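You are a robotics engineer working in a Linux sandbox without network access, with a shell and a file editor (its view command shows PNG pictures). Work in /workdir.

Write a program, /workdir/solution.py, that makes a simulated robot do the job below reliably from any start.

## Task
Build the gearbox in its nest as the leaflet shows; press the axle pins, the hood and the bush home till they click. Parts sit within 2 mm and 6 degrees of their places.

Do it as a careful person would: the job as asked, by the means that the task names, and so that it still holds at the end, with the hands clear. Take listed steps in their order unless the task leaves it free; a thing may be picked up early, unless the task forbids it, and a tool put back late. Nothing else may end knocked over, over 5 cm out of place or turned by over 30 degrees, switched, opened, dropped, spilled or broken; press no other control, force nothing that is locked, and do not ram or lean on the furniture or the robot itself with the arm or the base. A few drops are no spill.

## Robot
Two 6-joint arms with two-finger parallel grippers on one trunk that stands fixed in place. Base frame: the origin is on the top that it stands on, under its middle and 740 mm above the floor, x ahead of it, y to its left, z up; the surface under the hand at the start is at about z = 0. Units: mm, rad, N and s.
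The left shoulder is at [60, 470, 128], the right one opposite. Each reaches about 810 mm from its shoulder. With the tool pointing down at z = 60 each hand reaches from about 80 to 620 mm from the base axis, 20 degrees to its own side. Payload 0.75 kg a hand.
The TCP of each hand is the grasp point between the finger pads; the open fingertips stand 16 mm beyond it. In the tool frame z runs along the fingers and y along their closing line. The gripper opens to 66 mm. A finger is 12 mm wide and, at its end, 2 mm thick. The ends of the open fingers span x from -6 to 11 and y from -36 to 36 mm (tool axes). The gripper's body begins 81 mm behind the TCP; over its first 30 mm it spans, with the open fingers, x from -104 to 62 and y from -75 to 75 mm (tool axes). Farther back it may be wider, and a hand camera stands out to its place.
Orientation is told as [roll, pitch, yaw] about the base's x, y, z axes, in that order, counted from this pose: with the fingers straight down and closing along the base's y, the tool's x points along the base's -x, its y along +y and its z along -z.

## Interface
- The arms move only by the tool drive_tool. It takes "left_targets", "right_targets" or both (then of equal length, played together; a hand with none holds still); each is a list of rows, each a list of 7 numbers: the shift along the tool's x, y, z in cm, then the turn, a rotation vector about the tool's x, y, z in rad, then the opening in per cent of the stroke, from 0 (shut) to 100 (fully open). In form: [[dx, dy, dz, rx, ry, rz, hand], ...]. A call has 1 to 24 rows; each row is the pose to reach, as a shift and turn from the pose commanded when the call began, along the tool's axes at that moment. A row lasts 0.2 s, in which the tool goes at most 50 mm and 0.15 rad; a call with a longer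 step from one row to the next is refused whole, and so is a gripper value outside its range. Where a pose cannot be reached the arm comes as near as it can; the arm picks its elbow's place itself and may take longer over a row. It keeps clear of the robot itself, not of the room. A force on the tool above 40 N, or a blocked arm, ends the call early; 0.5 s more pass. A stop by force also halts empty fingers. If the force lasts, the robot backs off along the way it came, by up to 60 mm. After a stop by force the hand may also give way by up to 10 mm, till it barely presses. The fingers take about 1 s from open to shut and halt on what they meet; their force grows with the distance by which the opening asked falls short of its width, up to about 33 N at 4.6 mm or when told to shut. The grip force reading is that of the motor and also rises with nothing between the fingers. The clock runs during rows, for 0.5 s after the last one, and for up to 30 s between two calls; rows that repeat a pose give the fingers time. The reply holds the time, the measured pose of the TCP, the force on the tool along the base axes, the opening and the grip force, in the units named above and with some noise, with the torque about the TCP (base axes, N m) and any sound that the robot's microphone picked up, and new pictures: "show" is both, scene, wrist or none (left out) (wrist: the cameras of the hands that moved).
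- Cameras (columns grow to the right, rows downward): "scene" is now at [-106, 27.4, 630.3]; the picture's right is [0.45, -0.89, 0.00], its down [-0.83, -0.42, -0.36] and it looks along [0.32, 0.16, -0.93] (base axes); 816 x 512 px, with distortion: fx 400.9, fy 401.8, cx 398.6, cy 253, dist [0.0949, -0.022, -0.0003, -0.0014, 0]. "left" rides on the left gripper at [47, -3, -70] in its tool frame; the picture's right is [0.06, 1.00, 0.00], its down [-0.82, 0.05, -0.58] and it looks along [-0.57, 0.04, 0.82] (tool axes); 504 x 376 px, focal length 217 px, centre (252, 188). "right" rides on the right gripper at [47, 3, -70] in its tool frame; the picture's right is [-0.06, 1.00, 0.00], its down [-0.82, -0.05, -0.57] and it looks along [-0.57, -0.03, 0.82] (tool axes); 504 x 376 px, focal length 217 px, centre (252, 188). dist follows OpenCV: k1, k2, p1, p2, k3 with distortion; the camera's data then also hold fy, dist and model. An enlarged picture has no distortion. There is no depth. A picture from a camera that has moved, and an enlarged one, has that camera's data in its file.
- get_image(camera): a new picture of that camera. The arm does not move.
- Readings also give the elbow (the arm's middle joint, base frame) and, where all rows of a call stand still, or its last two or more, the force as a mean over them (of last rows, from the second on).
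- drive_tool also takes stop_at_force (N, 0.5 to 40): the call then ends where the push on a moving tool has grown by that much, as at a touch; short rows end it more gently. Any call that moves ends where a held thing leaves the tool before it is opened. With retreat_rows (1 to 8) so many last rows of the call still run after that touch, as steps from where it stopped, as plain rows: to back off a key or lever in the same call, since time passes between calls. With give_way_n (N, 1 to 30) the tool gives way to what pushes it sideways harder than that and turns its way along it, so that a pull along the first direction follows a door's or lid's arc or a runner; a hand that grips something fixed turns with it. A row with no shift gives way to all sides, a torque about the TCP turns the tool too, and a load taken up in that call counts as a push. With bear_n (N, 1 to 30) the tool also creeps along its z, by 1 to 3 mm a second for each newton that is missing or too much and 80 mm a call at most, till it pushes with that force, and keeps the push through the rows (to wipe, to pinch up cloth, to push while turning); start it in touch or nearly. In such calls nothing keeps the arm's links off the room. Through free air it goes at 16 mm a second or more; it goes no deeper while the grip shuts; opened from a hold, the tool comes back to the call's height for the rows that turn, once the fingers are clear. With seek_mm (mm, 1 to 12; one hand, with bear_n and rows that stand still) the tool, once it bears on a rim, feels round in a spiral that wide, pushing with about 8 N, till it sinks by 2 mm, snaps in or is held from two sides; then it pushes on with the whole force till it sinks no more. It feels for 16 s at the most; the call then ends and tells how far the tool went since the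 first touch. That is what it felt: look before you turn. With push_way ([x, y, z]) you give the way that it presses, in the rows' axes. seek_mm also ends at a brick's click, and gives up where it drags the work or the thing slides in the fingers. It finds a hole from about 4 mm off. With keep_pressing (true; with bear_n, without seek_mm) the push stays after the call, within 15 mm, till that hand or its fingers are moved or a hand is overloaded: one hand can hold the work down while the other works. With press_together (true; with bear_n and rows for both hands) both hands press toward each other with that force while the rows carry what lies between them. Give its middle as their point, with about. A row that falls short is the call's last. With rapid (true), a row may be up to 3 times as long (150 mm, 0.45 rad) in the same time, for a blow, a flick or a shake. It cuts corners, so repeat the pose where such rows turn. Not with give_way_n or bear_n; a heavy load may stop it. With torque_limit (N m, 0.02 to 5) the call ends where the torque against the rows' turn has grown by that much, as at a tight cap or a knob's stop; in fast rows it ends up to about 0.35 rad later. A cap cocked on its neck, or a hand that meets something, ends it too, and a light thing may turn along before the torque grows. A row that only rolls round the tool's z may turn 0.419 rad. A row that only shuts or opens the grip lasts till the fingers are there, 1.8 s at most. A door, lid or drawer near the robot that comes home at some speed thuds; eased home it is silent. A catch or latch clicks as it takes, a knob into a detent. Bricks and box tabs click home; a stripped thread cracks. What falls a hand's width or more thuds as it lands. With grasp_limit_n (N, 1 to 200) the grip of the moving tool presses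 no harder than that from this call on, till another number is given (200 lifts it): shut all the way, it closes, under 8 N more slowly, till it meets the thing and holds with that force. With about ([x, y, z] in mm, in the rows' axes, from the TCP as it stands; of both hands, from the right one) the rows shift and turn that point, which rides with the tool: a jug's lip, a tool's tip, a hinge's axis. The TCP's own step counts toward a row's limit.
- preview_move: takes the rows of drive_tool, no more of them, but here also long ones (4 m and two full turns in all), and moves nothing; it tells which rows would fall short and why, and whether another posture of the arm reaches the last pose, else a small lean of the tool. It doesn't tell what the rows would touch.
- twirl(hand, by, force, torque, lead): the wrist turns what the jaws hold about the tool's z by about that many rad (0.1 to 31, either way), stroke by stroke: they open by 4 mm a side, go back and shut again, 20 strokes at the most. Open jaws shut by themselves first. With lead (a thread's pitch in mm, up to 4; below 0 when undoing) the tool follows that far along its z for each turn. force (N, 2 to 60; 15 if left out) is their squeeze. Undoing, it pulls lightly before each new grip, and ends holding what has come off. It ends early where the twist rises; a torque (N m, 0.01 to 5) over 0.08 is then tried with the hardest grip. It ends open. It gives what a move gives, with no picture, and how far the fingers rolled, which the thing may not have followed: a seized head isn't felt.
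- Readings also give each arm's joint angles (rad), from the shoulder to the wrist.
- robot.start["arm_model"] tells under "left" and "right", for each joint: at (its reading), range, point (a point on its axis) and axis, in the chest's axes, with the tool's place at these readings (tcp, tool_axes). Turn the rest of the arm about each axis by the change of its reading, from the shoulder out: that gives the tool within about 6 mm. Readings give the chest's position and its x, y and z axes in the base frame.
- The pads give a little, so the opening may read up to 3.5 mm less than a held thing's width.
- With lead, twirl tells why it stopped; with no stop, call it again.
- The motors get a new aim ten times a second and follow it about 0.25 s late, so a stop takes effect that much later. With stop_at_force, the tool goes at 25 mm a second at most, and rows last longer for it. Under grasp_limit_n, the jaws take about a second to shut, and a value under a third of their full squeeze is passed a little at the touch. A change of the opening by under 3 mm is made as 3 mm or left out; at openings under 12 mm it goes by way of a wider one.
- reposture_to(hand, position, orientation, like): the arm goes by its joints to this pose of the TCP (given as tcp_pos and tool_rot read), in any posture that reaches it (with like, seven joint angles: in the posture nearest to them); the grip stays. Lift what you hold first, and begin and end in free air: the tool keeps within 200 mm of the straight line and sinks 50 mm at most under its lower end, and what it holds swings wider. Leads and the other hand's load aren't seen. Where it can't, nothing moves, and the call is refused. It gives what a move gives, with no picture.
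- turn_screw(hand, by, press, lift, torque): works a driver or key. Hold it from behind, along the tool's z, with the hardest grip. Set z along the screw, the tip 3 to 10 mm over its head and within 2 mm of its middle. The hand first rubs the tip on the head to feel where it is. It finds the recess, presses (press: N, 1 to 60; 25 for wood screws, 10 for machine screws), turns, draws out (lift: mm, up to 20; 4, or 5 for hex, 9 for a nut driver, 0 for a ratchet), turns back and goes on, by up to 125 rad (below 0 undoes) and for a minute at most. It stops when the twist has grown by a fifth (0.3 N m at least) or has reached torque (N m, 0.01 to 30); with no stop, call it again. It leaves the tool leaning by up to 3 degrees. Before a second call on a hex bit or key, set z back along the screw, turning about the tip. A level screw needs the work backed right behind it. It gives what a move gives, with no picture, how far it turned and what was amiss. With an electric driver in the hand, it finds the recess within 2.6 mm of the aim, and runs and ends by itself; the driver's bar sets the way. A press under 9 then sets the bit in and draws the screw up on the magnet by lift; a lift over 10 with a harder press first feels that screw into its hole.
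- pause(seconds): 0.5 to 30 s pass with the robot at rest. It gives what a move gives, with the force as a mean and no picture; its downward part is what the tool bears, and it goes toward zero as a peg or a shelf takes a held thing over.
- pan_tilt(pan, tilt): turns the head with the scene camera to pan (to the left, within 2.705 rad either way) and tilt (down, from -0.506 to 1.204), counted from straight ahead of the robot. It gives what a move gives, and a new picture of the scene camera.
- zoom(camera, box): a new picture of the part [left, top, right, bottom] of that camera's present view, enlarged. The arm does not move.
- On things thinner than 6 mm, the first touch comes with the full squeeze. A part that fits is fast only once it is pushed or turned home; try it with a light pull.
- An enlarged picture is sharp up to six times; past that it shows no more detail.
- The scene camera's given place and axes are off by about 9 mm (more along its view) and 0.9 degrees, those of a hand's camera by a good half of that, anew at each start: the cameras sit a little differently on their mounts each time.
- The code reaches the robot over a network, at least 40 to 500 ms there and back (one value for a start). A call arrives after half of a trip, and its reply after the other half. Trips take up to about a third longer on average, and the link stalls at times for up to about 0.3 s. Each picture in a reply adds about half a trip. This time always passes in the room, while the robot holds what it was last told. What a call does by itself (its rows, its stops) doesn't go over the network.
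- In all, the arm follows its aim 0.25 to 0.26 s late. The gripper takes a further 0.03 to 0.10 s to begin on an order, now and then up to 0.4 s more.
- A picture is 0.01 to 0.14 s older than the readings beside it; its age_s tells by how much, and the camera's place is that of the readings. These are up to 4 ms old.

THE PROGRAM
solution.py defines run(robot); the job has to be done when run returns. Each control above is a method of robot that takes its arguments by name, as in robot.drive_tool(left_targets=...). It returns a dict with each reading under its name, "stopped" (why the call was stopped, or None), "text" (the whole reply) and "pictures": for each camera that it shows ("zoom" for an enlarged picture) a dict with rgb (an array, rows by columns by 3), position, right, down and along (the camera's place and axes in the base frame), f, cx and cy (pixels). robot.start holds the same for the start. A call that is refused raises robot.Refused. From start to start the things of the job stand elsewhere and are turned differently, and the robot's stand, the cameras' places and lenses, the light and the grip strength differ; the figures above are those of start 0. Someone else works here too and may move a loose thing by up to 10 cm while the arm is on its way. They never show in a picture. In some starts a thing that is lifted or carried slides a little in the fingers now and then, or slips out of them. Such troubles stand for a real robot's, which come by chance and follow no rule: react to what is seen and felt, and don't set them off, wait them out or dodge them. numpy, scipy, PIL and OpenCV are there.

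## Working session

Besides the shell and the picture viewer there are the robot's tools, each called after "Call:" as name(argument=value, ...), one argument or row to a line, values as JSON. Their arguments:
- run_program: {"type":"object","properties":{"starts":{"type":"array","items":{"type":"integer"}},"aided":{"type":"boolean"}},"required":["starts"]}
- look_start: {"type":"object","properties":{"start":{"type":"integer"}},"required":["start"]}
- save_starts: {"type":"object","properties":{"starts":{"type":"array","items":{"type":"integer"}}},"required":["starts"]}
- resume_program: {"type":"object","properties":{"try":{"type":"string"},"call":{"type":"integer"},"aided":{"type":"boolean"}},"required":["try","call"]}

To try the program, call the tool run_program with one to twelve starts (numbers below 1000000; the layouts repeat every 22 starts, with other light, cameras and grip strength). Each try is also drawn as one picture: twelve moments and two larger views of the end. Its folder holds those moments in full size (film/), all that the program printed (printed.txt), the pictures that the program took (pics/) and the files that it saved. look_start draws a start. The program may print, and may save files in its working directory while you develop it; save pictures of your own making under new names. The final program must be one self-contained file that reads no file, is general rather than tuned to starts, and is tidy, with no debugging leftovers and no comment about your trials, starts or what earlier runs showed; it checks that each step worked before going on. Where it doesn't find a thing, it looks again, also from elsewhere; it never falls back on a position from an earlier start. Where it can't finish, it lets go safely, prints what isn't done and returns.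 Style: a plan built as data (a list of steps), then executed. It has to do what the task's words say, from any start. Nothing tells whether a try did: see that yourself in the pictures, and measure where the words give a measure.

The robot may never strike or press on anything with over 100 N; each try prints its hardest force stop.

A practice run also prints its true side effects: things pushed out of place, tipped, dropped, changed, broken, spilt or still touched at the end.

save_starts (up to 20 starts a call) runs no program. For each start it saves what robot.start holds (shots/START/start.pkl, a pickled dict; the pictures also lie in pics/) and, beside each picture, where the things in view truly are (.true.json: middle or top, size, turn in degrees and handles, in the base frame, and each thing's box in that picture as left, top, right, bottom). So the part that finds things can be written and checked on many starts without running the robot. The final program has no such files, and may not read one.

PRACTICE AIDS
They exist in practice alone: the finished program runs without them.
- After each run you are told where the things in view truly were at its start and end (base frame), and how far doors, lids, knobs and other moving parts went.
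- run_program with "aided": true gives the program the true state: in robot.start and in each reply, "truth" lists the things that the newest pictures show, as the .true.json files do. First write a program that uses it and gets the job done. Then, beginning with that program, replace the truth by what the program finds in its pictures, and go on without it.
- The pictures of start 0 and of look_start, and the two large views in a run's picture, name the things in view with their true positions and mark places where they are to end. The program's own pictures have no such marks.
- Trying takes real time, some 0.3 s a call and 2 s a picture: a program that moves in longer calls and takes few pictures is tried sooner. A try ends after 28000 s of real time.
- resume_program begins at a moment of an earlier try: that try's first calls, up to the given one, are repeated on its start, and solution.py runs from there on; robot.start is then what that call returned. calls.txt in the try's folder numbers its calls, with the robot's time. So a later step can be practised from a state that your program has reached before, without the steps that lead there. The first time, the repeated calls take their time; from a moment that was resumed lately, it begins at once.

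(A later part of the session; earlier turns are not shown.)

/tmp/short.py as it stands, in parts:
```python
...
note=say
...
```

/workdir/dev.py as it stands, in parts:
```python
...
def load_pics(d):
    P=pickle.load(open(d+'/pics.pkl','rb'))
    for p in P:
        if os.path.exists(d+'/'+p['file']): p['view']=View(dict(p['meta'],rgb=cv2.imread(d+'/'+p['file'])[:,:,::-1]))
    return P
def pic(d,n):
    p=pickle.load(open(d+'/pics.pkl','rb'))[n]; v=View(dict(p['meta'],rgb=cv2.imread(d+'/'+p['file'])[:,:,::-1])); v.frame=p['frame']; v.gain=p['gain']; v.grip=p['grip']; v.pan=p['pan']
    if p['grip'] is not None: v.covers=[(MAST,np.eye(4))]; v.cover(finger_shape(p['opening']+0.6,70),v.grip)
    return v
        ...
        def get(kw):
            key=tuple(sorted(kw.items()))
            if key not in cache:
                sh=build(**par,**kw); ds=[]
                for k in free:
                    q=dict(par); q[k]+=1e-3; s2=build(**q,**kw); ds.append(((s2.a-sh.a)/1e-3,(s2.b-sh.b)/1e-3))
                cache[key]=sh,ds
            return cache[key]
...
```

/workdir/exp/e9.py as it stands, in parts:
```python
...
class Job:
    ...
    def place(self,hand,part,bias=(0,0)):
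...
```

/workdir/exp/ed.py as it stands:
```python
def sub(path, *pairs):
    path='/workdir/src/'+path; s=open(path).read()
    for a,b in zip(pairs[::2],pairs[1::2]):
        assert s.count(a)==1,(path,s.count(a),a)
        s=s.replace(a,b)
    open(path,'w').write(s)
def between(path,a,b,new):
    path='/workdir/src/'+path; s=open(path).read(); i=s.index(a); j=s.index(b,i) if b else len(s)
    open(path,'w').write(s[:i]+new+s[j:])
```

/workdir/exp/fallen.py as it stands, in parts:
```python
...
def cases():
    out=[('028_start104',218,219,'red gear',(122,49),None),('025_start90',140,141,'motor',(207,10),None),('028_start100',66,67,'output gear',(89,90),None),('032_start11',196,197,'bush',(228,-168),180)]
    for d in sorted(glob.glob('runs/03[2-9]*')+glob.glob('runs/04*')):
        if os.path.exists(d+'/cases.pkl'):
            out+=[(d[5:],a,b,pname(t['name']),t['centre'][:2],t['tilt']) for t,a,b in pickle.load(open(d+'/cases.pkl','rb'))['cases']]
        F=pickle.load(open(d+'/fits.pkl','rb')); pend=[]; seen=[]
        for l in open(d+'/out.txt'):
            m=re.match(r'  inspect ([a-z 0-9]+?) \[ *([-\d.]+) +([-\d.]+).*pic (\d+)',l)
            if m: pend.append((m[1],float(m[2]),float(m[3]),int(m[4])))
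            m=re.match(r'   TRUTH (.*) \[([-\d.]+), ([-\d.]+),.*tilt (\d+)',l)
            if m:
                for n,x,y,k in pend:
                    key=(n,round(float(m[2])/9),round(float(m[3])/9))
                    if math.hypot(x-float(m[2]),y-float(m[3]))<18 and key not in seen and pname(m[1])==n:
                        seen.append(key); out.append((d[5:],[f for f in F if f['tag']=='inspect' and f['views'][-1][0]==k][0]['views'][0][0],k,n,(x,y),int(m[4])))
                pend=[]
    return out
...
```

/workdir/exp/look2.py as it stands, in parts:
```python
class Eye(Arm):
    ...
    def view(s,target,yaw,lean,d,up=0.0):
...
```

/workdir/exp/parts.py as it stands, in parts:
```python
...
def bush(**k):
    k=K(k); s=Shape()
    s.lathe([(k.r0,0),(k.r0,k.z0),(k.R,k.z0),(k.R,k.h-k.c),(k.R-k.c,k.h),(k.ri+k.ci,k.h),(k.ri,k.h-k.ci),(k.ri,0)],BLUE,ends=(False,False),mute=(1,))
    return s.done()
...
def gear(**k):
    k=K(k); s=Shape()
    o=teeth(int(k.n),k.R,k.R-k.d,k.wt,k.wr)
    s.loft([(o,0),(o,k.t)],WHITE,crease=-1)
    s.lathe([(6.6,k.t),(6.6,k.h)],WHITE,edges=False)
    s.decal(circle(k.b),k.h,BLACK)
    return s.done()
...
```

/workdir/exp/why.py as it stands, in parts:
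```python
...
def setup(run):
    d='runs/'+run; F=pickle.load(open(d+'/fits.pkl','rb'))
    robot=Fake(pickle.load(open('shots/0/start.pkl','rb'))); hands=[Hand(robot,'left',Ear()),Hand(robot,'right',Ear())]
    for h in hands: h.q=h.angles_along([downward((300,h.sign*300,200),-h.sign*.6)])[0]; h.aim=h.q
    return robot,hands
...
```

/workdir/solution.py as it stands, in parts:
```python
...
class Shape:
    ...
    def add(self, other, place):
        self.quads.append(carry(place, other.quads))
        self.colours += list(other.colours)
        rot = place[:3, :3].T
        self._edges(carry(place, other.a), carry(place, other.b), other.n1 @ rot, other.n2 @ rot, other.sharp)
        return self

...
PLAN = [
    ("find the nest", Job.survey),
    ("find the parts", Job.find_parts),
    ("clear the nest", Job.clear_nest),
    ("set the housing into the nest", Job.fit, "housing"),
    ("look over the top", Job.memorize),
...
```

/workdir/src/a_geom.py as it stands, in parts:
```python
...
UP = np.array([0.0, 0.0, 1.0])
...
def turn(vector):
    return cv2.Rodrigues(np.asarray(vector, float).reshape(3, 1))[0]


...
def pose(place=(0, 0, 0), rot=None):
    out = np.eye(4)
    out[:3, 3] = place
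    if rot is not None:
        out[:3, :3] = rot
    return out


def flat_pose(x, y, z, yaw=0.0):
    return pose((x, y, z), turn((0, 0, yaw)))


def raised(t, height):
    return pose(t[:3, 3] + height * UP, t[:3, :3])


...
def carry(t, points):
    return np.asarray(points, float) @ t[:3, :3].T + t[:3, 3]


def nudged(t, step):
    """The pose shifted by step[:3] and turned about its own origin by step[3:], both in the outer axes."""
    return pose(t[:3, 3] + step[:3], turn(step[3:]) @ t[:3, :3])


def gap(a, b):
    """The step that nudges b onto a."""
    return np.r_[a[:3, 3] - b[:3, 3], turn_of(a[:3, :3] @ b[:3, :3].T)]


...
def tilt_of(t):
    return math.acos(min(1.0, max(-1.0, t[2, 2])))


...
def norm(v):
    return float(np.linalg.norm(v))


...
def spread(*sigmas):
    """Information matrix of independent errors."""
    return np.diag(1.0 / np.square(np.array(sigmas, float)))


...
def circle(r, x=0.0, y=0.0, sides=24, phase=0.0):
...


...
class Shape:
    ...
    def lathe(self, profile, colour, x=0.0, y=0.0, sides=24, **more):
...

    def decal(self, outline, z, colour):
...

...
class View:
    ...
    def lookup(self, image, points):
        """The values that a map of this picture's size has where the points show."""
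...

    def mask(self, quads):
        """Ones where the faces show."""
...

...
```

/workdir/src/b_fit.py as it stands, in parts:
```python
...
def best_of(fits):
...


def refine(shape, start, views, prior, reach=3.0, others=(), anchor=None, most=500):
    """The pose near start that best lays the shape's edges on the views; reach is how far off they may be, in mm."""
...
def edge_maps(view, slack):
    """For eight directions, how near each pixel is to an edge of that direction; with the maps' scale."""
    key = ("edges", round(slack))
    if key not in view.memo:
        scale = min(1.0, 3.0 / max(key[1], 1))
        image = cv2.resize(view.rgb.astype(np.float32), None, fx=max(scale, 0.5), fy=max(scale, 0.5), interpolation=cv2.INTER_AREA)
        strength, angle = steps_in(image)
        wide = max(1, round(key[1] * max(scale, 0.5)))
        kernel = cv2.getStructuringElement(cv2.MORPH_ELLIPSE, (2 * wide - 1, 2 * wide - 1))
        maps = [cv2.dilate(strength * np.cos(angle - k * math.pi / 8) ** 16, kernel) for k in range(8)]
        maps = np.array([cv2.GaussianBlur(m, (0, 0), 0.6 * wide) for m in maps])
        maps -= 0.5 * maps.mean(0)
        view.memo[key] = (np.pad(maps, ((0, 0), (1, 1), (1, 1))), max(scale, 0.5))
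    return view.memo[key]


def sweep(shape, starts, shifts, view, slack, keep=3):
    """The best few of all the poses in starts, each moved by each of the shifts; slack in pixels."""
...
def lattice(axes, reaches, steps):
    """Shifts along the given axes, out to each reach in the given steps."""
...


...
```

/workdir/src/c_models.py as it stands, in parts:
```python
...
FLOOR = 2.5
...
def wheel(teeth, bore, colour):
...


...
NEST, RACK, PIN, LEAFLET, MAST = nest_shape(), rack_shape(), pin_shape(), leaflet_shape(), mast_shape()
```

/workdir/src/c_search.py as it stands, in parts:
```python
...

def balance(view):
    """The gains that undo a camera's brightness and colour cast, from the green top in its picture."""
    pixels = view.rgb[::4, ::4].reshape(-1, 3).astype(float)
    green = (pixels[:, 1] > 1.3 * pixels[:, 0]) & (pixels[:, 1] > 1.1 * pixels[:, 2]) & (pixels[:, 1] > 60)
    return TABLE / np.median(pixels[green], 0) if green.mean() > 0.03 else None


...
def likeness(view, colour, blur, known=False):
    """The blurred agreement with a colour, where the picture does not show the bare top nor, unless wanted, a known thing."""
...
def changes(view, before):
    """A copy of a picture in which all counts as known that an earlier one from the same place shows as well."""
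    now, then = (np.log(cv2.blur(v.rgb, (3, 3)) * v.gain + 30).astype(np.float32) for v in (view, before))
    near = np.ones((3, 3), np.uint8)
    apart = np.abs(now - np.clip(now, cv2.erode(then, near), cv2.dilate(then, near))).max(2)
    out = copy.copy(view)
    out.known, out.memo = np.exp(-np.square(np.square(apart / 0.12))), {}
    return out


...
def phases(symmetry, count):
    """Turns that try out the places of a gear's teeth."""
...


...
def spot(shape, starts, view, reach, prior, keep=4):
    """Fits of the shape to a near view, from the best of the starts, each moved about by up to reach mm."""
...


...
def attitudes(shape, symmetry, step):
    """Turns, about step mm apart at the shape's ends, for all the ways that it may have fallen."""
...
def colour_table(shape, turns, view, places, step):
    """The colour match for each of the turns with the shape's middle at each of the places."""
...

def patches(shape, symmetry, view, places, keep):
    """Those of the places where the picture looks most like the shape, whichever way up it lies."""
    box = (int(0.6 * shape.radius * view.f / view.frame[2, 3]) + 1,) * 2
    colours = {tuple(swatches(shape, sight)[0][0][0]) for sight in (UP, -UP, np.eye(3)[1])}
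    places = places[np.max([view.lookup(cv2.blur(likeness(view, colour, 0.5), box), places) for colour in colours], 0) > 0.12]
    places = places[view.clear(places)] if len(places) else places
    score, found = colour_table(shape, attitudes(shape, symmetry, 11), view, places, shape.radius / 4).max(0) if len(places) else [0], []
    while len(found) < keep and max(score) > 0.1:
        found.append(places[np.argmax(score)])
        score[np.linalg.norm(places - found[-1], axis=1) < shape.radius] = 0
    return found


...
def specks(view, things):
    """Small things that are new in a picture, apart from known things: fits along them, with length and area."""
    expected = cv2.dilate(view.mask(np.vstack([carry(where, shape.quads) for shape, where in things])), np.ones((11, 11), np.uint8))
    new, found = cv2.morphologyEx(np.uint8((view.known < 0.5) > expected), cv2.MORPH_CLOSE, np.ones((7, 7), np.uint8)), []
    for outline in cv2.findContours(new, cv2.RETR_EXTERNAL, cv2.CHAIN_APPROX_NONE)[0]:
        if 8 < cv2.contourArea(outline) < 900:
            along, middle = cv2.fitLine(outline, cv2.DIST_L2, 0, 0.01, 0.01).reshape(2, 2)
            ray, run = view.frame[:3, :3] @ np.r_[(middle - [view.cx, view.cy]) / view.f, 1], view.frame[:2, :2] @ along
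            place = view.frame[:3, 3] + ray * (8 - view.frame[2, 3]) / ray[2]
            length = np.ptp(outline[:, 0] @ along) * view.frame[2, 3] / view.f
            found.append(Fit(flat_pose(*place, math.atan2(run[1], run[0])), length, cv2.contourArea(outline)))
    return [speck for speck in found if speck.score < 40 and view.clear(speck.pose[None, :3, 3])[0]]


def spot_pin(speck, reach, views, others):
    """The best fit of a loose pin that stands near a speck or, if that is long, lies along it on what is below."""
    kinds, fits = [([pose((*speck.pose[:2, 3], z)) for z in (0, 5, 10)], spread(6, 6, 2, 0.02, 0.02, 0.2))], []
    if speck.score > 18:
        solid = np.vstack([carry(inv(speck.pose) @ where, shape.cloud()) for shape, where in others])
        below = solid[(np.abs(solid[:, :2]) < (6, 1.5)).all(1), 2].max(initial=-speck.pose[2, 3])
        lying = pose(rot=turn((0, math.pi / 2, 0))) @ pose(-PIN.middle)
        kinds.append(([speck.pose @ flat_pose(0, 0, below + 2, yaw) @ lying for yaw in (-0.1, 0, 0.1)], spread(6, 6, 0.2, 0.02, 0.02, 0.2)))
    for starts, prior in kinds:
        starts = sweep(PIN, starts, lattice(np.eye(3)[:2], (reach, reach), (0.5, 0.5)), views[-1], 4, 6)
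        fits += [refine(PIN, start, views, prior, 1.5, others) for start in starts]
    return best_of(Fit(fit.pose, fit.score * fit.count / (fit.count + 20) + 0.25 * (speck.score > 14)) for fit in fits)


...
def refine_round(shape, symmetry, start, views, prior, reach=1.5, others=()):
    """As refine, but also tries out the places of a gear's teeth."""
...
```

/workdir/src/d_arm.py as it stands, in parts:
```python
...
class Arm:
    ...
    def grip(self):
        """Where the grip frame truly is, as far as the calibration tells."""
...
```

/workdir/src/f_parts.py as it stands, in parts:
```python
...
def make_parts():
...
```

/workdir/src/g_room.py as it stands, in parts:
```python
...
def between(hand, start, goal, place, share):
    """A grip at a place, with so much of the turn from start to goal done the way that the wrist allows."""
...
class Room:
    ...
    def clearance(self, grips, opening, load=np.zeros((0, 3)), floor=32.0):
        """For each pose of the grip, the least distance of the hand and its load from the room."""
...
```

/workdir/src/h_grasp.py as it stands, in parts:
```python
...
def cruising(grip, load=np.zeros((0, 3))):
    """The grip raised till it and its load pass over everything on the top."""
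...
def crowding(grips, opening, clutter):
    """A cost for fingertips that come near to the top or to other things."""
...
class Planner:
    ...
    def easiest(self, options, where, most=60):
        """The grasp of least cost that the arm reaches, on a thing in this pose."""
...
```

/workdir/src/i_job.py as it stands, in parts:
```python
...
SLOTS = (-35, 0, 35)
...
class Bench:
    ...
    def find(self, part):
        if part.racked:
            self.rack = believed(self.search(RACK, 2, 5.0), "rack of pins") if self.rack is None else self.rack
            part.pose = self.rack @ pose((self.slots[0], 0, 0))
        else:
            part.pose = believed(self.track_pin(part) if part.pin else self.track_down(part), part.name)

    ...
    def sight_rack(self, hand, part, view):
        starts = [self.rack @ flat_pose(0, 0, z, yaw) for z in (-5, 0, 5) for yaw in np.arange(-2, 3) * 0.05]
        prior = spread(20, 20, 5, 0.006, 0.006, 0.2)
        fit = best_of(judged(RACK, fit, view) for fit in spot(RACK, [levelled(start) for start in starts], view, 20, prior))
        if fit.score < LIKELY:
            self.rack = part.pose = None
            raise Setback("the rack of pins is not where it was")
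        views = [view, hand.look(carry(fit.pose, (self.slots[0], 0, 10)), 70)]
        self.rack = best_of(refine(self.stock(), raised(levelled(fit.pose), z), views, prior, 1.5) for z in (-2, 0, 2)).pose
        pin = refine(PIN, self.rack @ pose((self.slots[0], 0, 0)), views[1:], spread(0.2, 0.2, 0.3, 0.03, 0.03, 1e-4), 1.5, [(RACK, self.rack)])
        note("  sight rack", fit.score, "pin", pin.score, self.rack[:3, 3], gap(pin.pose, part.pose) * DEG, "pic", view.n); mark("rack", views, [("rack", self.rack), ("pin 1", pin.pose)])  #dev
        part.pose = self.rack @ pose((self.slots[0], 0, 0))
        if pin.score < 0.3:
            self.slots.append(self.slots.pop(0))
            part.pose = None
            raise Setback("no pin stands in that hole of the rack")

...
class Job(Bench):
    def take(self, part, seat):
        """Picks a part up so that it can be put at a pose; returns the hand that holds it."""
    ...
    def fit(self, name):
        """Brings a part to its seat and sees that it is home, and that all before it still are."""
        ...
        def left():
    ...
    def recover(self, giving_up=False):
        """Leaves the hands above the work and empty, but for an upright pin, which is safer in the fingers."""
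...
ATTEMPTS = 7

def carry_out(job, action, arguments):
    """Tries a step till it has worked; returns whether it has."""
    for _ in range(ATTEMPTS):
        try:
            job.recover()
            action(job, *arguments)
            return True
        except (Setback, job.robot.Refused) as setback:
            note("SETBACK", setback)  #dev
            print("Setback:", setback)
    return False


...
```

View /workdir/v/a.png

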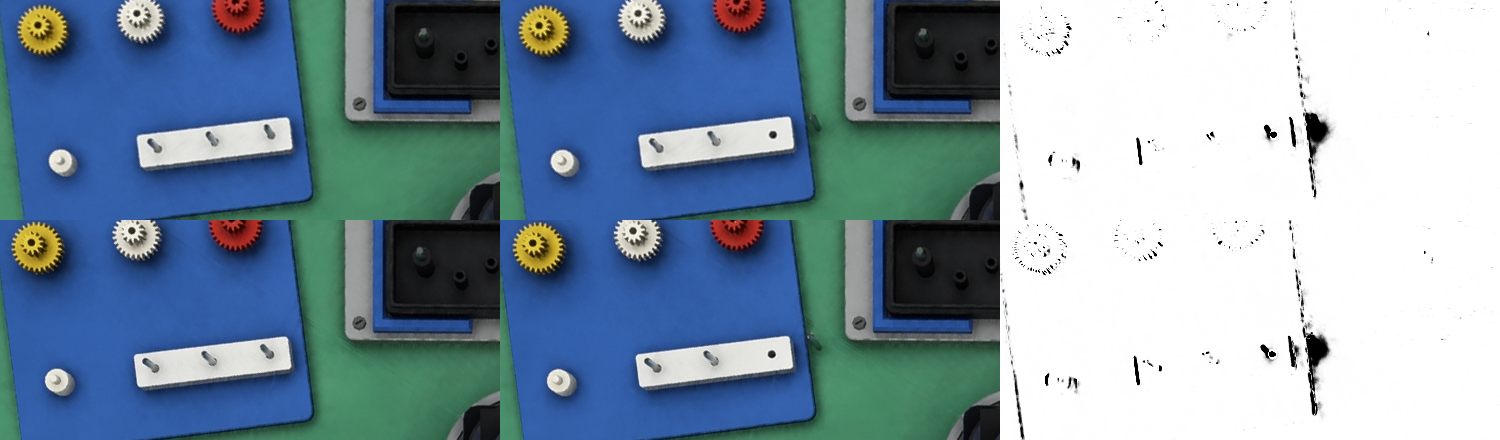

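```bash
cd /workdir; cat > /tmp/p.py <<'E'
from ed import *
sub('c_search.py','''    new, found = cv2.morphologyEx(np.uint8((view.known < 0.5) > expected), cv2.MORPH_CLOSE, np.ones((7, 7), np.uint8)), []
''','''    new = cv2.morphologyEx(np.uint8((view.known < 0.5) > expected), cv2.MORPH_OPEN, np.ones((5, 5), np.uint8))
    new, found = cv2.morphologyEx(new, cv2.MORPH_CLOSE, np.ones((7, 7), np.uint8)), []
''','    if speck.score > 18:\n','    if 22 < speck.score < 32:\n','+ 0.25 * (speck.score > 14)) for fit in fits)','+ 0.18 * (tilt_of(fit.pose) > 1)) for fit in fits)')
E
./r /tmp/p.py; cat > /tmp/s.py <<'E'
from dev import *
parts=make_parts()
for d in sorted(glob.glob('runs/04[1-4]*')):
    P=pickle.load(open(d+'/pics.pkl','rb')); F=pickle.load(open(d+'/fits.pkl','rb'))
    L=[n for n,p in enumerate(P) if p.get('pan') is not None]
    rack=[T for f in F for k,T in f['items'] if k=='rack'][0]
    known=[(RACK,rack)]+[(PIN,rack@pose((x,0,0))) for x in SLOTS]
    txt=open(d+'/out.txt').read()
    for l in txt.split('\n'):
        pass
    prev=[i for i in range(0,len(L),2) if P[L[i]]['pan']==0.55 and L[i]<[f for f in F if f['tag']=='rack'][0]['views'][0][0]][-1]
    out=[s for j in (0,1) for s in specks(changes(pic(d,L[prev+2+j]),pic(d,L[prev+j])),known)]
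    print(d[5:],[(np.round(s.pose[:2,3]).astype(int).tolist(),round(s.score),int(s.count)) for s in sorted(out,key=lambda s:-s.count)[:5]], re.findall(r'TRUTH axle pin (\[.*\] tilt \d+)',txt)[:1])
E
./r /tmp/s.py
```

```text
041_start15 [([168, 144], 20, 414), ([168, 144], 20, 388)] ['[169.0, 143.0, 12.0] tilt 0']
041_start3 [] ['[99.0, 167.0, 17.0] tilt 0']
042_start11 [([97, 145], 28, 670), ([98, 146], 27, 609)] ['[106.0, 143.0, 2.0] tilt 90']
042_start15 [([183, 125], 29, 674), ([183, 125], 28, 622)] ['[187.0, 125.0, 2.0] tilt 90']
042_start17 [([113, 130], 28, 633), ([112, 131], 28, 629), ([174, 311], 19, 358), ([176, 313], 22, 314), ([165, 188], 21, 260)] ['[119.0, 132.0, 2.0] tilt 90']
042_start4 [([91, 109], 15, 162), ([91, 108], 14, 146)] ['[92.0, 107.0, 20.0] tilt 0']
043_start11 [([117, 152], 19, 386), ([118, 152], 17, 340)] ['[123.0, 149.0, 12.0] tilt 0']
043_start15 [([182, 123], 29, 669), ([182, 123], 28, 653)] ['[186.0, 123.0, 2.0] tilt 90']
043_start17 [([165, 190], 23, 302), ([96, 321], 17, 290), ([102, 99], 16, 283), ([167, 188], 26, 280), ([103, 100], 17, 259)] ['[102.0, 100.0, 20.0] tilt 0']
044_start17 [([80, 358], 28, 185), ([102, 101], 17, 172), ([102, 102], 18, 140), ([162, 186], 13, 101), ([98, 323], 9, 85)] ['[101.0, 102.0, 20.0] tilt 0']
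044_start20 [([84, 129], 26, 558), ([84, 128], 23, 491), ([65, 130], 3, 20)] ['[86.0, 130.0, 12.0] tilt 0']
```

```bash
cd /workdir; cat > src/0_doc.py <<'E'
"""Builds the gearbox in its nest: housing, axle pins, motor, driver board, gears, hood and bush.

Things are found by fitting edge models to the pictures of the head and the hands. Views of the nest tell how each
arm's joints err, and every part is measured again in the fingers and over its seat before it is lowered. A step has
worked when its catch is heard to click or its part is seen in its seat; otherwise the part is sought and fitted anew.
The steps are listed in PLAN, at the end. Lengths are in mm, angles in rad and forces in N; poses are 4 x 4 matrices.
"""

E
cat > final <<'E'
#!/bin/bash
cd /workdir; cat src/*.py | grep -v '#dev$' > solution.py; python3 -m py_compile solution.py
E
chmod +x final; ./final; cat > exp/lint.py <<'E'
import ast,collections,builtins,re
src=open('/workdir/solution.py').read(); t=ast.parse(src)
loads=collections.Counter(); 
for n in ast.walk(t):
    if isinstance(n,ast.Name) and isinstance(n.ctx,ast.Load): loads[n.id]+=1
    if isinstance(n,ast.Attribute) and isinstance(n.ctx,ast.Load): loads[n.attr]+=1
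top=set()
for n in t.body:
    if isinstance(n,(ast.FunctionDef,ast.ClassDef)): top.add(n.name)
    if isinstance(n,ast.Assign): top|={x.id for x in ast.walk(n) if isinstance(x,ast.Name) and isinstance(x.ctx,ast.Store)}
    if isinstance(n,(ast.Import,ast.ImportFrom)): top|={(a.asname or a.name) for a in n.names}
print('unused top',[x for x in top if not loads[x]])
print('unused methods',[f.name for c in t.body if isinstance(c,ast.ClassDef) for f in c.body if isinstance(f,ast.FunctionDef) and not loads[f.name] and f.name!='__init__'])
print('unused attrs',{n.attr for n in ast.walk(t) if isinstance(n,ast.Attribute) and isinstance(n.ctx,ast.Store) and not loads[n.attr]})
fs=[f for f in t.body if isinstance(f,ast.FunctionDef)]+[f for c in t.body if isinstance(c,ast.ClassDef) for f in c.body if isinstance(f,ast.FunctionDef)]
for f in fs:
    st={n.id for n in ast.walk(f) if isinstance(n,ast.Name) and isinstance(n.ctx,ast.Store)}|{a.arg for a in ast.walk(f) if isinstance(a,ast.arg)}|{g.name for g in ast.walk(f) if isinstance(g,ast.FunctionDef) and g is not f}|{h.name for h in ast.walk(f) if isinstance(h,ast.ExceptHandler) and h.name}
    ld={n.id for n in ast.walk(f) if isinstance(n,ast.Name) and isinstance(n.ctx,ast.Load)}
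    if st-ld-{'_','self'}: print('unused local',f.name,st-ld-{'_','self'})
    if ld-st-top-set(dir(builtins)): print('UNDEFINED',f.name,ld-st-top-set(dir(builtins)))
L=[len(l) for l in src.split('\n')]
print(len(L),'lines;',{k:sum(x>k for x in L) for k in (100,120,130,140,150)})
print([l for l in src.split('\n') if '#' in l and not l.startswith('# ---')])
print(re.findall(r'.*(?:open\(|truth|print\().*',src))
E
python3 exp/lint.py; python3 -c "import black" 2>&1 | tail -1
```

```text
unused top []
unused methods []
unused attrs set()
unused local run {'title'}
2329 lines; {100: 273, 120: 78, 130: 36, 140: 14, 150: 6}
["# Places in the housing: x from the motor's end to the output, z from its underside."]
['            print("Setback:", setback)', '            print("Not done:", "; ".join(step[0] for step in PLAN[number:-1]))', '    print("The gearbox is built.")']
ModuleNotFoundError: No module named 'black'
```

```bash
cd /workdir; for f in src/*.py; do awk -v f=$(basename $f) 'length>130 && !/#dev$/ {print f":"$0}' $f; done; cat src/c_models.py | head -34; cat src/g_room.py
```

```text
a_geom.py:        part.rgb, part.hidden, part.known, part.memo = np.ascontiguousarray(self.rgb[window]), self.hidden[window], self.known[window], {}
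b_fit.py:        image = cv2.resize(view.rgb.astype(np.float32), None, fx=max(scale, 0.5), fy=max(scale, 0.5), interpolation=cv2.INTER_AREA)
c_models.py:    corners = [(13.7, -5, 1, 0), (13.7, -10.5, 1, -1), (-13.7, -10.5, -1, -1), (-13.7, 10.5, -1, 1), (13.7, 10.5, 1, 1), (13.7, 5, 1, 0)]
c_models.py:    return wheel(teeth, 2.24, colour).lathe([(6.6, 3.8), (6.6, 9.8)], colour, rough=True, sides=12).decal(circle(2.24), 9.8, BLACK).done()
c_search.py:            mask = cv2.dilate(view.mask(carry(where, shape.quads[(shape.colours == colour).all(1)])), np.ones((wide, wide), np.uint8))
c_search.py:        groups = [(colours[k], mixed(points[kind.ravel() == k])[:int(10 + 60 * weights[k])], weights[k]) for k in np.argsort(-area)]
c_search.py:        places = places[view.lookup(cv2.blur(likeness(view, colour, 0.5), box), places + shape.middle[2] * UP) > 0.05 * weight ** 2]
c_search.py:    return [refine(shape, start, [view], prior, max(2, 2 * slack / scale)) for start in sweep(shape, starts, shifts, view, slack, keep)]
c_search.py:        fits += spot(shape, [t @ pose(-shape.middle) @ flat_pose(0, 0, 0, yaw) for t in group for yaw in yaws], view, reach, prior)
c_search.py:        out += [turn((x, y, 0)) @ turn((0, 0, yaw)) for x, y in circle(tilt, sides=round(2 * math.pi * math.sin(tilt) / angle) + 1) for yaw in yaws]
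c_search.py:    score, found = colour_table(shape, attitudes(shape, symmetry, 11), view, places, shape.radius / 4).max(0) if len(places) else [0], []
c_search.py:        starts += sweep(shape, [nudged(start, np.r_[depth * axes[2], 0, 0, 0]) for start in starts for depth in (0, 8)], shifts, view, 4)
c_search.py:    expected = cv2.dilate(view.mask(np.vstack([carry(where, shape.quads) for shape, where in things])), np.ones((11, 11), np.uint8))
c_search.py:        kinds.append(([speck.pose @ flat_pose(0, 0, below + 2, yaw) @ lying for yaw in (-0.1, 0, 0.1)], spread(6, 6, 0.2, 0.02, 0.02, 0.2)))
d_arm.py:        low, high = np.minimum(self.chain.range[:, 0] + margin, self.q - 0.01), np.maximum(self.chain.range[:, 1] - margin, self.q + 0.01)
e_head.py:        top = View(dict(rgb=canvas, f=eye[2] * DETAIL, cx=cx, cy=cy, position=eye, right=(0, -1, 0), down=(-1, 0, 0), along=(0, 0, -1)))
f_parts.py:    def __init__(self, name, shape, seat, hold, width, symmetry, entry, catch, gates=(), click=False, on=None, rest=3.0, lean=0.63):
f_parts.py:        Part("bush", bush_shape(), (*OUTPUT[:2], RIM + HOOD_HEIGHT - 2.5), 4.5, 25.0, 0, 13.1, 3.5, click=True, on="hood", lean=0.42),
f_parts.py:        parts.append(Part(name, gear_shape(teeth, colour), (x, y, z), 4.8, 13.0, teeth, free, free - 3.5, on=pin, rest=13.0, lean=0.42))
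g_room.py:                path += [between(hand, start, goal, p + (q - p) * k / count, s + (t - s) * k / count) for k in range(1, count + 1)]
g_room.py:            wanted = np.minimum(20, np.min([end - 1 + 0.08 * np.linalg.norm(np.array(path)[:, :3, 3] - p, axis=1) for end, p in zip(ends, (a, b))], 0))
h_grasp.py:                    found.append((grip, width, norm(tip) / 5 + min(np.abs(most - core).sum(), 3) + 3 * crowding([grip], width + 9, clutter)[0]))
h_grasp.py:        clear = np.min([self.room.clearance(grips + pose(height * UP) - np.eye(4), opening, floor=floor) for height in (0, 25, 55)], 0)
h_grasp.py:            way += [raised(cruising(grip), 20)] + [nudged(grip, np.r_[x, y, 0, 0, 0, 0.02 * x]) for x, y in ((0, 0), (3, 0), (0, 3), (-3, 0), (0, -3))]
h_grasp.py:            grasp.cost += 6 * sum(norm(gap(where @ grasp.pick, missed) / [10, 10, 10, 0.15, 0.15, 0.15]) < 1 for missed in self.misses)
h_grasp.py:                options += [Grasp(hand, hold, hold, way, width, width + 9, grips[1 + j], cost + putting[j]) for j in np.argsort(putting)[:3]]
h_grasp.py:                options += [Grasp(hand, grip, grip, UP, 0, STROKE, None, cost + back / 20) for grip, cost in zip(grips, self.strain(hand, grips, STROKE))]
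i_job.py:            for patch in patches(shape, part.symmetry, view, np.r_[place[:2], 12] + lattice(np.eye(3)[:2], (45, 45), (shape.radius / 4,) * 2), 3):
i_job.py:                if found.score > 0.52 and (tilt_of(found.pose) > 0.3 or all(norm(gap(found.pose, other)[:2]) > 6 for other in taken)):
i_job.py:        pin = refine(PIN, self.rack @ pose((self.slots[0], 0, 0)), views[1:], spread(0.2, 0.2, 0.3, 0.03, 0.03, 1e-4), 1.5, [(RACK, self.rack)])
i_job.py:            fit = best_of([fit] + [refine_round(shape, part.symmetry, other.pose, views, prior) for other in spot(shape, starts, views[1], 12, prior)])
i_job.py:            pitches, shifts, margin = np.linspace(-1, 1, 5) * min(0.2, 5 / part.shape.radius), lattice(grip[:3, [0, 2]].T, (7, 7), (0.4, 0.4)), 0.06
i_job.py:        for start in sweep(part.shape, [t @ flat_pose(0, 0, 0, yaw) for t in swung for yaw in phases(part.symmetry, 3)], shifts, views[-1], slack):
i_job.py:        fit = best_of(refine_round(part.shape, part.symmetry, raised(seat, z), views, prior, 1.5, others) for z in np.arange(0, min(part.entry + 2, 8), 1.5))
i_job.py:        hand = self.take(part, places[np.argmin([np.inf if grasp is None else grasp.cost + 3 * (k // 2) for k, grasp in enumerate(grasps)])])
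i_job.py:            room = min([7.0] + [24 - 2.5 + FLOOR - gear.seat[2, 3] - gear.shape.high[2] for gear in self.parts.values() if gear.on == part.name and gear.seated])


# ---------------------------------------------------------------- the things of the job

BLACK, GREY, WHITE, BLUE = (30, 30, 32), (135, 139, 145), (215, 213, 206), (36, 70, 112)
YELLOW, RED, BRASS, GREEN = (185, 155, 45), (140, 35, 35), (80, 60, 18), (17, 70, 36)
NAVY, STEEL, PAPER = (25, 55, 90), (95, 102, 100), (175, 170, 155)

# Places in the housing: x from the motor's end to the output, z from its underside.
FLOOR = 2.5
AXLES = [(-15.15, 8.0, 6.55), (2.2, -1.95, 11.3), (20.8, 8.05, 15.95)]
OUTPUT = (43.05, -1.05, 20.5)
POCKET = (-43.9, -8.95)
STUDS = [(-33.15, 14.6, 7.5), (-55.2, 14.6, 7.5)]
NEST_FLOOR, RIM, HOOD_HEIGHT = 8.0, 9.7, 20.3
LEAFLET_SLOPE, MAST_LEAN = math.radians(60), 0.4


def finger_shape(opening, length=35.0):
    """Both fingers in the grip frame: the tool's axes, with the origin midway between the fingertips."""
    shape = Shape()
    inner = opening / 2 - 0.1
    tip = np.array([(5, inner + 1.6, 0), (-5, inner + 1.6, 0), (-5, inner, 0), (5, inner, 0)])
    root = tip + length * np.array([(0.19, 0.46, -1), (-0.343, 0.46, -1), (-0.343, 0.095, -1), (0.19, 0.104, -1)])
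    for side in (1, -1):
        shape.loft([((o * [1, side, 1])[::side], None) for o in (root, tip)], BLACK, mute=(0,), crease=0.9)
    return shape.done()


def wall(shape, corners, section, colour):
    """A wall along corners (x, y, outward x, outward y) with a section of (outward, z) points."""
    levels = [(np.array([(x + d * nx, y + d * ny, z) for d, z in section]), None) for x, y, nx, ny in corners]
    shape.loft(levels, colour, crease=0.9, mute=range(1, len(corners) - 1))



# ---------------------------------------------------------------- room to move

CRUISE = 58.0


def box_points(xs, ys, zs, counts):
    return np.stack(np.meshgrid(*(np.linspace(*ends, n) for ends, n in zip((xs, ys, zs), counts))), -1).reshape(-1, 3)


GRIPPER = np.vstack([
    box_points((-33, 28), (-75, 75), (-115, -97), (3, 7, 2)),
    box_points((30, 59), (-12, 12), (-112, -95), (2, 2, 2)),
    box_points((-106, -60), (-24, 24), (-160, -125), (2, 3, 2)),
    box_points((-25, 25), (-30, 30), (-215, -140), (2, 2, 3)),
])


def finger_points(opening, heights, across):
    return np.array([(x, side * (opening / 2 + min(1.6 + 0.46 * h, 24)), -h) for h in heights for side in (1, -1)
                     for x in np.linspace(-min(5 + 0.343 * h, 28), min(5 + 0.25 * h, 26), across)])


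def placed(poses, points):
    """The points carried by each of the poses."""
    poses = np.asarray(poses)
    return points @ poses[:, :3, :3].transpose(0, 2, 1) + poses[:, None, :3, 3]


def from_column(points, centre, radius, height):
    out, up = np.linalg.norm(points[..., :2] - centre, axis=-1) - radius, points[..., 2] - height
    return np.hypot(np.maximum(out, 0), np.maximum(up, 0)) + np.minimum(np.maximum(out, up), 0)


def facing(grip):
    """The way that a hand's camera looks over the top."""
    return math.atan2(-grip[0, 1], grip[1, 1])


def bearing(hand, place):
    return math.atan2(place[1] - hand.base[1], place[0] - hand.base[0])


def twist(hand, grip):
    """How far the hand is turned from facing away from its shoulder."""
    return wrap(facing(grip) - bearing(hand, grip[:3, 3]))


def between(hand, start, goal, place, share):
    """A grip at a place, with so much of the turn from start to goal done the way that the wrist allows."""
    leans = [downward((0, 0, 0), facing(t))[:3, :3].T @ t[:3, :3] for t in (start, goal)]
    yaw = bearing(hand, place) + twist(hand, start) * (1 - share) + twist(hand, goal) * share
    return downward(place, yaw) @ pose(rot=leans[0] @ turn(share * turn_of(leans[0].T @ leans[1])))


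class Room:
    """The large things that a hand must keep clear of."""

    def __init__(self):
        self.leaflet = None

    def distance(self, points):
        x, y, z = np.moveaxis(points, -1, 0)
        gaps = [from_column(points, 0, 51, 52), from_column(points, 0, 33, 102), x + 330]
        gaps.append(np.hypot(x + MAST_LEAN * np.maximum(z - 100, 0), y) * 0.95 - 20)
        for base in ((60, 470), (60, -470)):
            gaps += [from_column(points, base, 112, 88), from_column(points, base, 45, 260)]
        if self.leaflet is not None:
            x, y, z = np.moveaxis(carry(inv(self.leaflet), points), -1, 0)
            gaps.append(np.max([x * math.sin(LEAFLET_SLOPE) + z * math.cos(LEAFLET_SLOPE), np.abs(y) - 210, z - 265], 0) - 6)
        return np.min(gaps, 0)

    def clearance(self, grips, opening, load=np.zeros((0, 3)), floor=32.0):
        """For each pose of the grip, the least distance of the hand and its load from the room."""
        body = placed(grips, GRIPPER)
        rest = placed(grips, np.vstack([finger_points(opening, range(0, 81, 16), 3), load]))
        return np.min([self.distance(body).min(1), body[..., 2].min(1) - floor, self.distance(rest).min(1)], 0)

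    def route(self, hand, start, goal, opening, load):
        """Poses from start to goal, by the shortest way round the room's things."""
        ends = self.clearance([start, goal], opening, load)
        a, b = start[:3, 3], goal[:3, 3]
        corners = [np.r_[x, y * hand.sign, (a[2] + b[2]) / 2] for x in range(-60, 300, 50) for y in range(-40, 320, 50)]
        ways = [((a + b) / 2, 0.5)] + [(corner, share) for corner in corners for share in (0.5, 0.0, 1.0)]
        ways.sort(key=lambda way: round(norm(way[0] - a) + norm(way[0] - b) + 40 * abs(way[1] - 0.5)))
        swing = abs(twist(hand, goal) - twist(hand, start))
        best, least = None, np.inf
        for via, share in ways:
            path = []
            for p, q, s, t in ((a, via, 0.0, share), (via, b, share, 1.0)):
                count = int(max(norm(q - p) / 30, swing * (t - s) / 0.15)) + 1
                path += [between(hand, start, goal, p + (q - p) * k / count, s + (t - s) * k / count) for k in range(1, count + 1)]
            wanted = np.minimum(20, np.min([end - 1 + 0.08 * np.linalg.norm(np.array(path)[:, :3, 3] - p, axis=1) for end, p in zip(ends, (a, b))], 0))
            clear = self.clearance(path, opening, load)
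            short = (wanted - clear).max()
            if short <= 0:
                return path
            if short < least and clear.min() > min(3, ends.min() - 1):
                best, least = path, short
        if best is None:
            raise Setback("the %s hand has no clear way there" % hand.side)
        return best
```

```bash
cd /workdir; cp -r src bak/src_044; cat > /tmp/p.py <<'E'
from ed import *
sub('a_geom.py','''        part.rgb, part.hidden, part.known, part.memo = np.ascontiguousarray(self.rgb[window]), self.hidden[window], self.known[window], {}
''','''        part.rgb, part.memo = np.ascontiguousarray(self.rgb[window]), {}
        part.hidden, part.known = self.hidden[window], self.known[window]
''')
sub('b_fit.py','''        scale = min(1.0, 3.0 / max(key[1], 1))
''','''        scale = min(1.0, max(0.5, 3.0 / max(key[1], 1)))
''','fx=max(scale, 0.5), fy=max(scale, 0.5)','fx=scale, fy=scale','round(key[1] * max(scale, 0.5))','round(key[1] * scale)','(1, 1))), max(scale, 0.5))','(1, 1))), scale)')
sub('c_models.py','''(-13.7, -10.5, -1, -1), (-13.7, 10.5, -1, 1), (13.7, 10.5, 1, 1)''','''(-13.7, -10.5, -1, -1),
               (-13.7, 10.5, -1, 1), (13.7, 10.5, 1, 1)''',
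'''    return wheel(teeth, 2.24, colour).lathe([(6.6, 3.8), (6.6, 9.8)], colour, rough=True, sides=12).decal(''','''    shape = wheel(teeth, 2.24, colour).lathe([(6.6, 3.8), (6.6, 9.8)], colour, rough=True, sides=12)
    return shape.decal(''')
sub('c_search.py',
'''            mask = cv2.dilate(view.mask(carry(where, shape.quads[(shape.colours == colour).all(1)])), np.ones((wide, wide), np.uint8))
''','''            mask = cv2.dilate(view.mask(carry(where, shape.quads[(shape.colours == colour).all(1)])), square(wide))
''',
'''def balance(view):''','''def square(size):
    return np.ones((size, size), np.uint8)


def balance(view):''',
'''    near = np.ones((3, 3), np.uint8)
    apart = np.abs(now - np.clip(now, cv2.erode(then, near), cv2.dilate(then, near))).max(2)
''','''    apart = np.abs(now - np.clip(now, cv2.erode(then, square(3)), cv2.dilate(then, square(3)))).max(2)
''',
'weights[k])], weights[k]) for k in np.argsort(-area)]','weights[k])], weights[k])\n                  for k in np.argsort(-area)]',
'''        places = places[view.lookup(cv2.blur(likeness(view, colour, 0.5), box), places + shape.middle[2] * UP) > 0.05 * weight ** 2]
''','''        share = view.lookup(cv2.blur(likeness(view, colour, 0.5), box), places + shape.middle[2] * UP)
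        places = places[share > 0.05 * weight ** 2]
''',
'''    return [refine(shape, start, [view], prior, max(2, 2 * slack / scale)) for start in sweep(shape, starts, shifts, view, slack, keep)]
''','''    starts = sweep(shape, starts, shifts, view, slack, keep)
    return [refine(shape, start, [view], prior, max(2, 2 * slack / scale)) for start in starts]
''',
'''        fits += spot(shape, [t @ pose(-shape.middle) @ flat_pose(0, 0, 0, yaw) for t in group for yaw in yaws], view, reach, prior)
''','''        starts = [t @ pose(-shape.middle) @ flat_pose(0, 0, 0, yaw) for t in group for yaw in yaws]
        fits += spot(shape, starts, view, reach, prior)
''',
'''        out += [turn((x, y, 0)) @ turn((0, 0, yaw)) for x, y in circle(tilt, sides=round(2 * math.pi * math.sin(tilt) / angle) + 1) for yaw in yaws]
''','''        leans = circle(tilt, sides=round(2 * math.pi * math.sin(tilt) / angle) + 1)
        out += [turn((x, y, 0)) @ turn((0, 0, yaw)) for x, y in leans for yaw in yaws]
''',
'''    places = places[view.clear(places)] if len(places) else places
    score, found = colour_table(shape, attitudes(shape, symmetry, 11), view, places, shape.radius / 4).max(0) if len(places) else [0], []
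''','''    places = places[view.clear(places)] if len(places) else places
    if len(places) == 0:
        return []
    score, found = colour_table(shape, attitudes(shape, symmetry, 11), view, places, shape.radius / 4).max(0), []
''',
'''        starts += sweep(shape, [nudged(start, np.r_[depth * axes[2], 0, 0, 0]) for start in starts for depth in (0, 8)], shifts, view, 4)
''','''        deeper = [nudged(start, np.r_[depth * axes[2], 0, 0, 0]) for start in starts for depth in (0, 8)]
        starts += sweep(shape, deeper, shifts, view, 4)
''',
'for shape, where in things])), np.ones((11, 11), np.uint8))','for shape, where in things])), square(11))',
'cv2.MORPH_OPEN, np.ones((5, 5), np.uint8))','cv2.MORPH_OPEN, square(5))','cv2.MORPH_CLOSE, np.ones((7, 7), np.uint8))','cv2.MORPH_CLOSE, square(7))',
'''        kinds.append(([speck.pose @ flat_pose(0, 0, below + 2, yaw) @ lying for yaw in (-0.1, 0, 0.1)], spread(6, 6, 0.2, 0.02, 0.02, 0.2)))
''','''        starts = [speck.pose @ flat_pose(0, 0, below + 2, yaw) @ lying for yaw in (-0.1, 0, 0.1)]
        kinds.append((starts, spread(6, 6, 0.2, 0.02, 0.02, 0.2)))
''')
sub('d_arm.py','''        low, high = np.minimum(self.chain.range[:, 0] + margin, self.q - 0.01), np.maximum(''','''        low = np.minimum(self.chain.range[:, 0] + margin, self.q - 0.01)
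        high = np.maximum(''')
sub('e_head.py','position=eye, right=(0, -1, 0)','position=eye,\n                        right=(0, -1, 0)')
sub('f_parts.py','entry, catch, gates=(), click=False','entry, catch,\n                 gates=(), click=False',
'13.1, 3.5, click=True, on="hood"','13.1, 3.5,\n             click=True, on="hood"',
'free, free - 3.5, on=pin','free, free - 3.5,\n                          on=pin')
sub('g_room.py','''                path += [between(hand, start, goal, p + (q - p) * k / count, s + (t - s) * k / count) for k in range(1, count + 1)]
            wanted = np.minimum(20, np.min([end - 1 + 0.08 * np.linalg.norm(np.array(path)[:, :3, 3] - p, axis=1) for end, p in zip(ends, (a, b))], 0))
''','''                path += [between(hand, start, goal, p + (q - p) * k, s + (t - s) * k) for k in np.arange(1, count + 1) / count]
            places = np.array(path)[:, :3, 3]
            wanted = [end - 1 + 0.08 * np.linalg.norm(places - p, axis=1) for end, p in zip(ends, (a, b))]
''','short = (wanted - clear).max()','short = (np.minimum(20, np.min(wanted, 0)) - clear).max()')
sub('h_grasp.py','''                    found.append((grip, width, norm(tip) / 5 + min(np.abs(most - core).sum(), 3) + 3 * crowding([grip], width + 9, clutter)[0]))
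''','''                    cost = norm(tip) / 5 + min(np.abs(most - core).sum(), 3) + 3 * crowding([grip], width + 9, clutter)[0]
                    found.append((grip, width, cost))
''',
'''        clear = np.min([self.room.clearance(grips + pose(height * UP) - np.eye(4), opening, floor=floor) for height in (0, 25, 55)], 0)
''','''        clear = np.min([self.room.clearance(pose(z * UP) @ grips, opening, floor=floor) for z in (0, 25, 55)], 0)
''',
'''            way += [raised(cruising(grip), 20)] + [nudged(grip,''','''            way += [raised(cruising(grip), 20)]
            way += [nudged(grip,''',
'''            grasp.cost += 6 * sum(norm(gap(where @ grasp.pick, missed) / [10, 10, 10, 0.15, 0.15, 0.15]) < 1 for missed in self.misses)
''','''            apart = [gap(where @ grasp.pick, missed) / [10, 10, 10, 0.15, 0.15, 0.15] for missed in self.misses]
            grasp.cost += 6 * sum(norm(step) < 1 for step in apart)
''',
'cost + putting[j]) for j in np.argsort(putting)[:3]]\n        return self.easiest(options, part.pose, 200)','cost + putting[j])\n                            for j in np.argsort(putting)[:3]]\n        return self.easiest(options, part.pose, 200)',
'cost + back / 20) for grip, cost in zip','cost + back / 20)\n                            for grip, cost in zip')
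sub('i_job.py',
'''            for patch in patches(shape, part.symmetry, view, np.r_[place[:2], 12] + lattice(np.eye(3)[:2], (45, 45), (shape.radius / 4,) * 2), 3):
''','''            places = np.r_[place[:2], 12] + lattice(np.eye(3)[:2], (45, 45), (shape.radius / 4,) * 2)
            for patch in patches(shape, part.symmetry, view, places, 3):
''',
'''                if found.score > 0.52 and (tilt_of(found.pose) > 0.3 or all(norm(gap(found.pose, other)[:2]) > 6 for other in taken)):
''','''                loose = tilt_of(found.pose) > 0.3 or all(norm(gap(found.pose, other)[:2]) > 6 for other in taken)
                if loose and found.score > 0.52:
''',
'''        pin = refine(PIN, self.rack @ pose((self.slots[0], 0, 0)), views[1:], spread(0.2, 0.2, 0.3, 0.03, 0.03, 1e-4), 1.5, [(RACK, self.rack)])
''','''        part.pose = self.rack @ pose((self.slots[0], 0, 0))
        pin = refine(PIN, part.pose, views[1:], spread(0.2, 0.2, 0.3, 0.03, 0.03, 1e-4), 1.5, [(RACK, self.rack)])
''','''        part.pose = self.rack @ pose((self.slots[0], 0, 0))
        if pin.score < 0.3:''','''        if pin.score < 0.3:''',
'''            fit = best_of([fit] + [refine_round(shape, part.symmetry, other.pose, views, prior) for other in spot(shape, starts, views[1], 12, prior)])
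''','''            others = spot(shape, starts, views[1], 12, prior)
            fit = best_of([fit] + [refine_round(shape, part.symmetry, other.pose, views, prior) for other in others])
''',
'''            pitches, shifts, margin = np.linspace(-1, 1, 5) * min(0.2, 5 / part.shape.radius), lattice(grip[:3, [0, 2]].T, (7, 7), (0.4, 0.4)), 0.06
''','''            pitches = np.linspace(-1, 1, 5) * min(0.2, 5 / part.shape.radius)
            shifts, margin = lattice(grip[:3, [0, 2]].T, (7, 7), (0.4, 0.4)), 0.06
''',
'''        for start in sweep(part.shape, [t @ flat_pose(0, 0, 0, yaw) for t in swung for yaw in phases(part.symmetry, 3)], shifts, views[-1], slack):
''','''        starts = [t @ flat_pose(0, 0, 0, yaw) for t in swung for yaw in phases(part.symmetry, 3)]
        for start in sweep(part.shape, starts, shifts, views[-1], slack):
''',
'''        fit = best_of(refine_round(part.shape, part.symmetry, raised(seat, z), views, prior, 1.5, others) for z in np.arange(0, min(part.entry + 2, 8), 1.5))
''','''        starts = [raised(seat, z) for z in np.arange(0, min(part.entry + 2, 8), 1.5)]
        fit = best_of(refine_round(part.shape, part.symmetry, start, views, prior, 1.5, others) for start in starts)
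''',
'''        hand = self.take(part, places[np.argmin([np.inf if grasp is None else grasp.cost + 3 * (k // 2) for k, grasp in enumerate(grasps)])])
''','''        costs = [np.inf if grasp is None else grasp.cost + 3 * (k // 2) for k, grasp in enumerate(grasps)]
        hand = self.take(part, places[np.argmin(costs)])
''',
'''            room = min([7.0] + [24 - 2.5 + FLOOR - gear.seat[2, 3] - gear.shape.high[2] for gear in self.parts.values() if gear.on == part.name and gear.seated])
''','''            riders = [gear for gear in self.parts.values() if gear.on == part.name and gear.seated]
            room = min([7.0] + [FLOOR + PIN.high[2] - gear.seat[2, 3] - gear.shape.high[2] - 2.5 for gear in riders])
''')
between('i_job.py','def carry_out(',None,'''def carry_out(job, title, action, *arguments):
    """Tries a step till it has worked; returns whether it has."""
    for _ in range(ATTEMPTS):
        try:
            job.recover()
            action(job, *arguments)
            return True
        except (Setback, job.robot.Refused, ValueError, cv2.error) as setback:
            note("SETBACK", repr(setback) if isinstance(setback, (ValueError, cv2.error)) else setback)  #dev
            print("Trying to %s: %s." % (title, setback))
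    return False


def run(robot):
    job = Job(robot)
    for number, step in enumerate(PLAN):
        note("==", step[0], "call", robot.n, "clock", max(hand.reply["clock"] for hand in job.hands))  #dev
        if not carry_out(job, *step):
            clear = carry_out(job, *PLAN[-1])
            print("Not done:", "; ".join(left[0] for left in PLAN[number:len(PLAN) - clear]) or "nothing")
            return
    print("The gearbox is built.")
''')
E
./r /tmp/p.py && ./final && python3 exp/lint.py; ./r exp/plan0.py 3 2>&1 | tail -15
```

```text
unused top []
unused methods []
unused attrs set()
2363 lines; {100: 260, 120: 44, 130: 0, 140: 0, 150: 0}
["# Places in the housing: x from the motor's end to the output, z from its underside."]
['            print("Trying to %s: %s." % (title, setback))', '            print("Not done:", "; ".join(left[0] for left in PLAN[number:len(PLAN) - clear]) or "nothing")', '    print("The gearbox is built.")']
3 3 
```

```bash
cd /workdir; cat > /tmp/p.py <<'E'
from ed import *
sub('i_job.py','''            clear = carry_out(job, *PLAN[-1])
            print("Not done:", "; ".join(left[0] for left in PLAN[number:len(PLAN) - clear]) or "nothing")
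''','''            carry_out(job, *PLAN[-1])
            print("Not done:", "; ".join(left[0] for left in PLAN[number:-1] or [step]))
''')
E
./r /tmp/p.py && ./final && python3 exp/lint.py | head -5; cp solution.py bak/final_045.py; cp -r src bak/src_045; df -h /workdir | tail -1
```

```text
unused top []
unused methods []
unused attrs set()
2363 lines; {100: 259, 120: 44, 130: 0, 140: 0, 150: 0}
["# Places in the housing: x from the motor's end to the output, z from its underside."]
/dev/vda        252G   10G   72G  13% /
```

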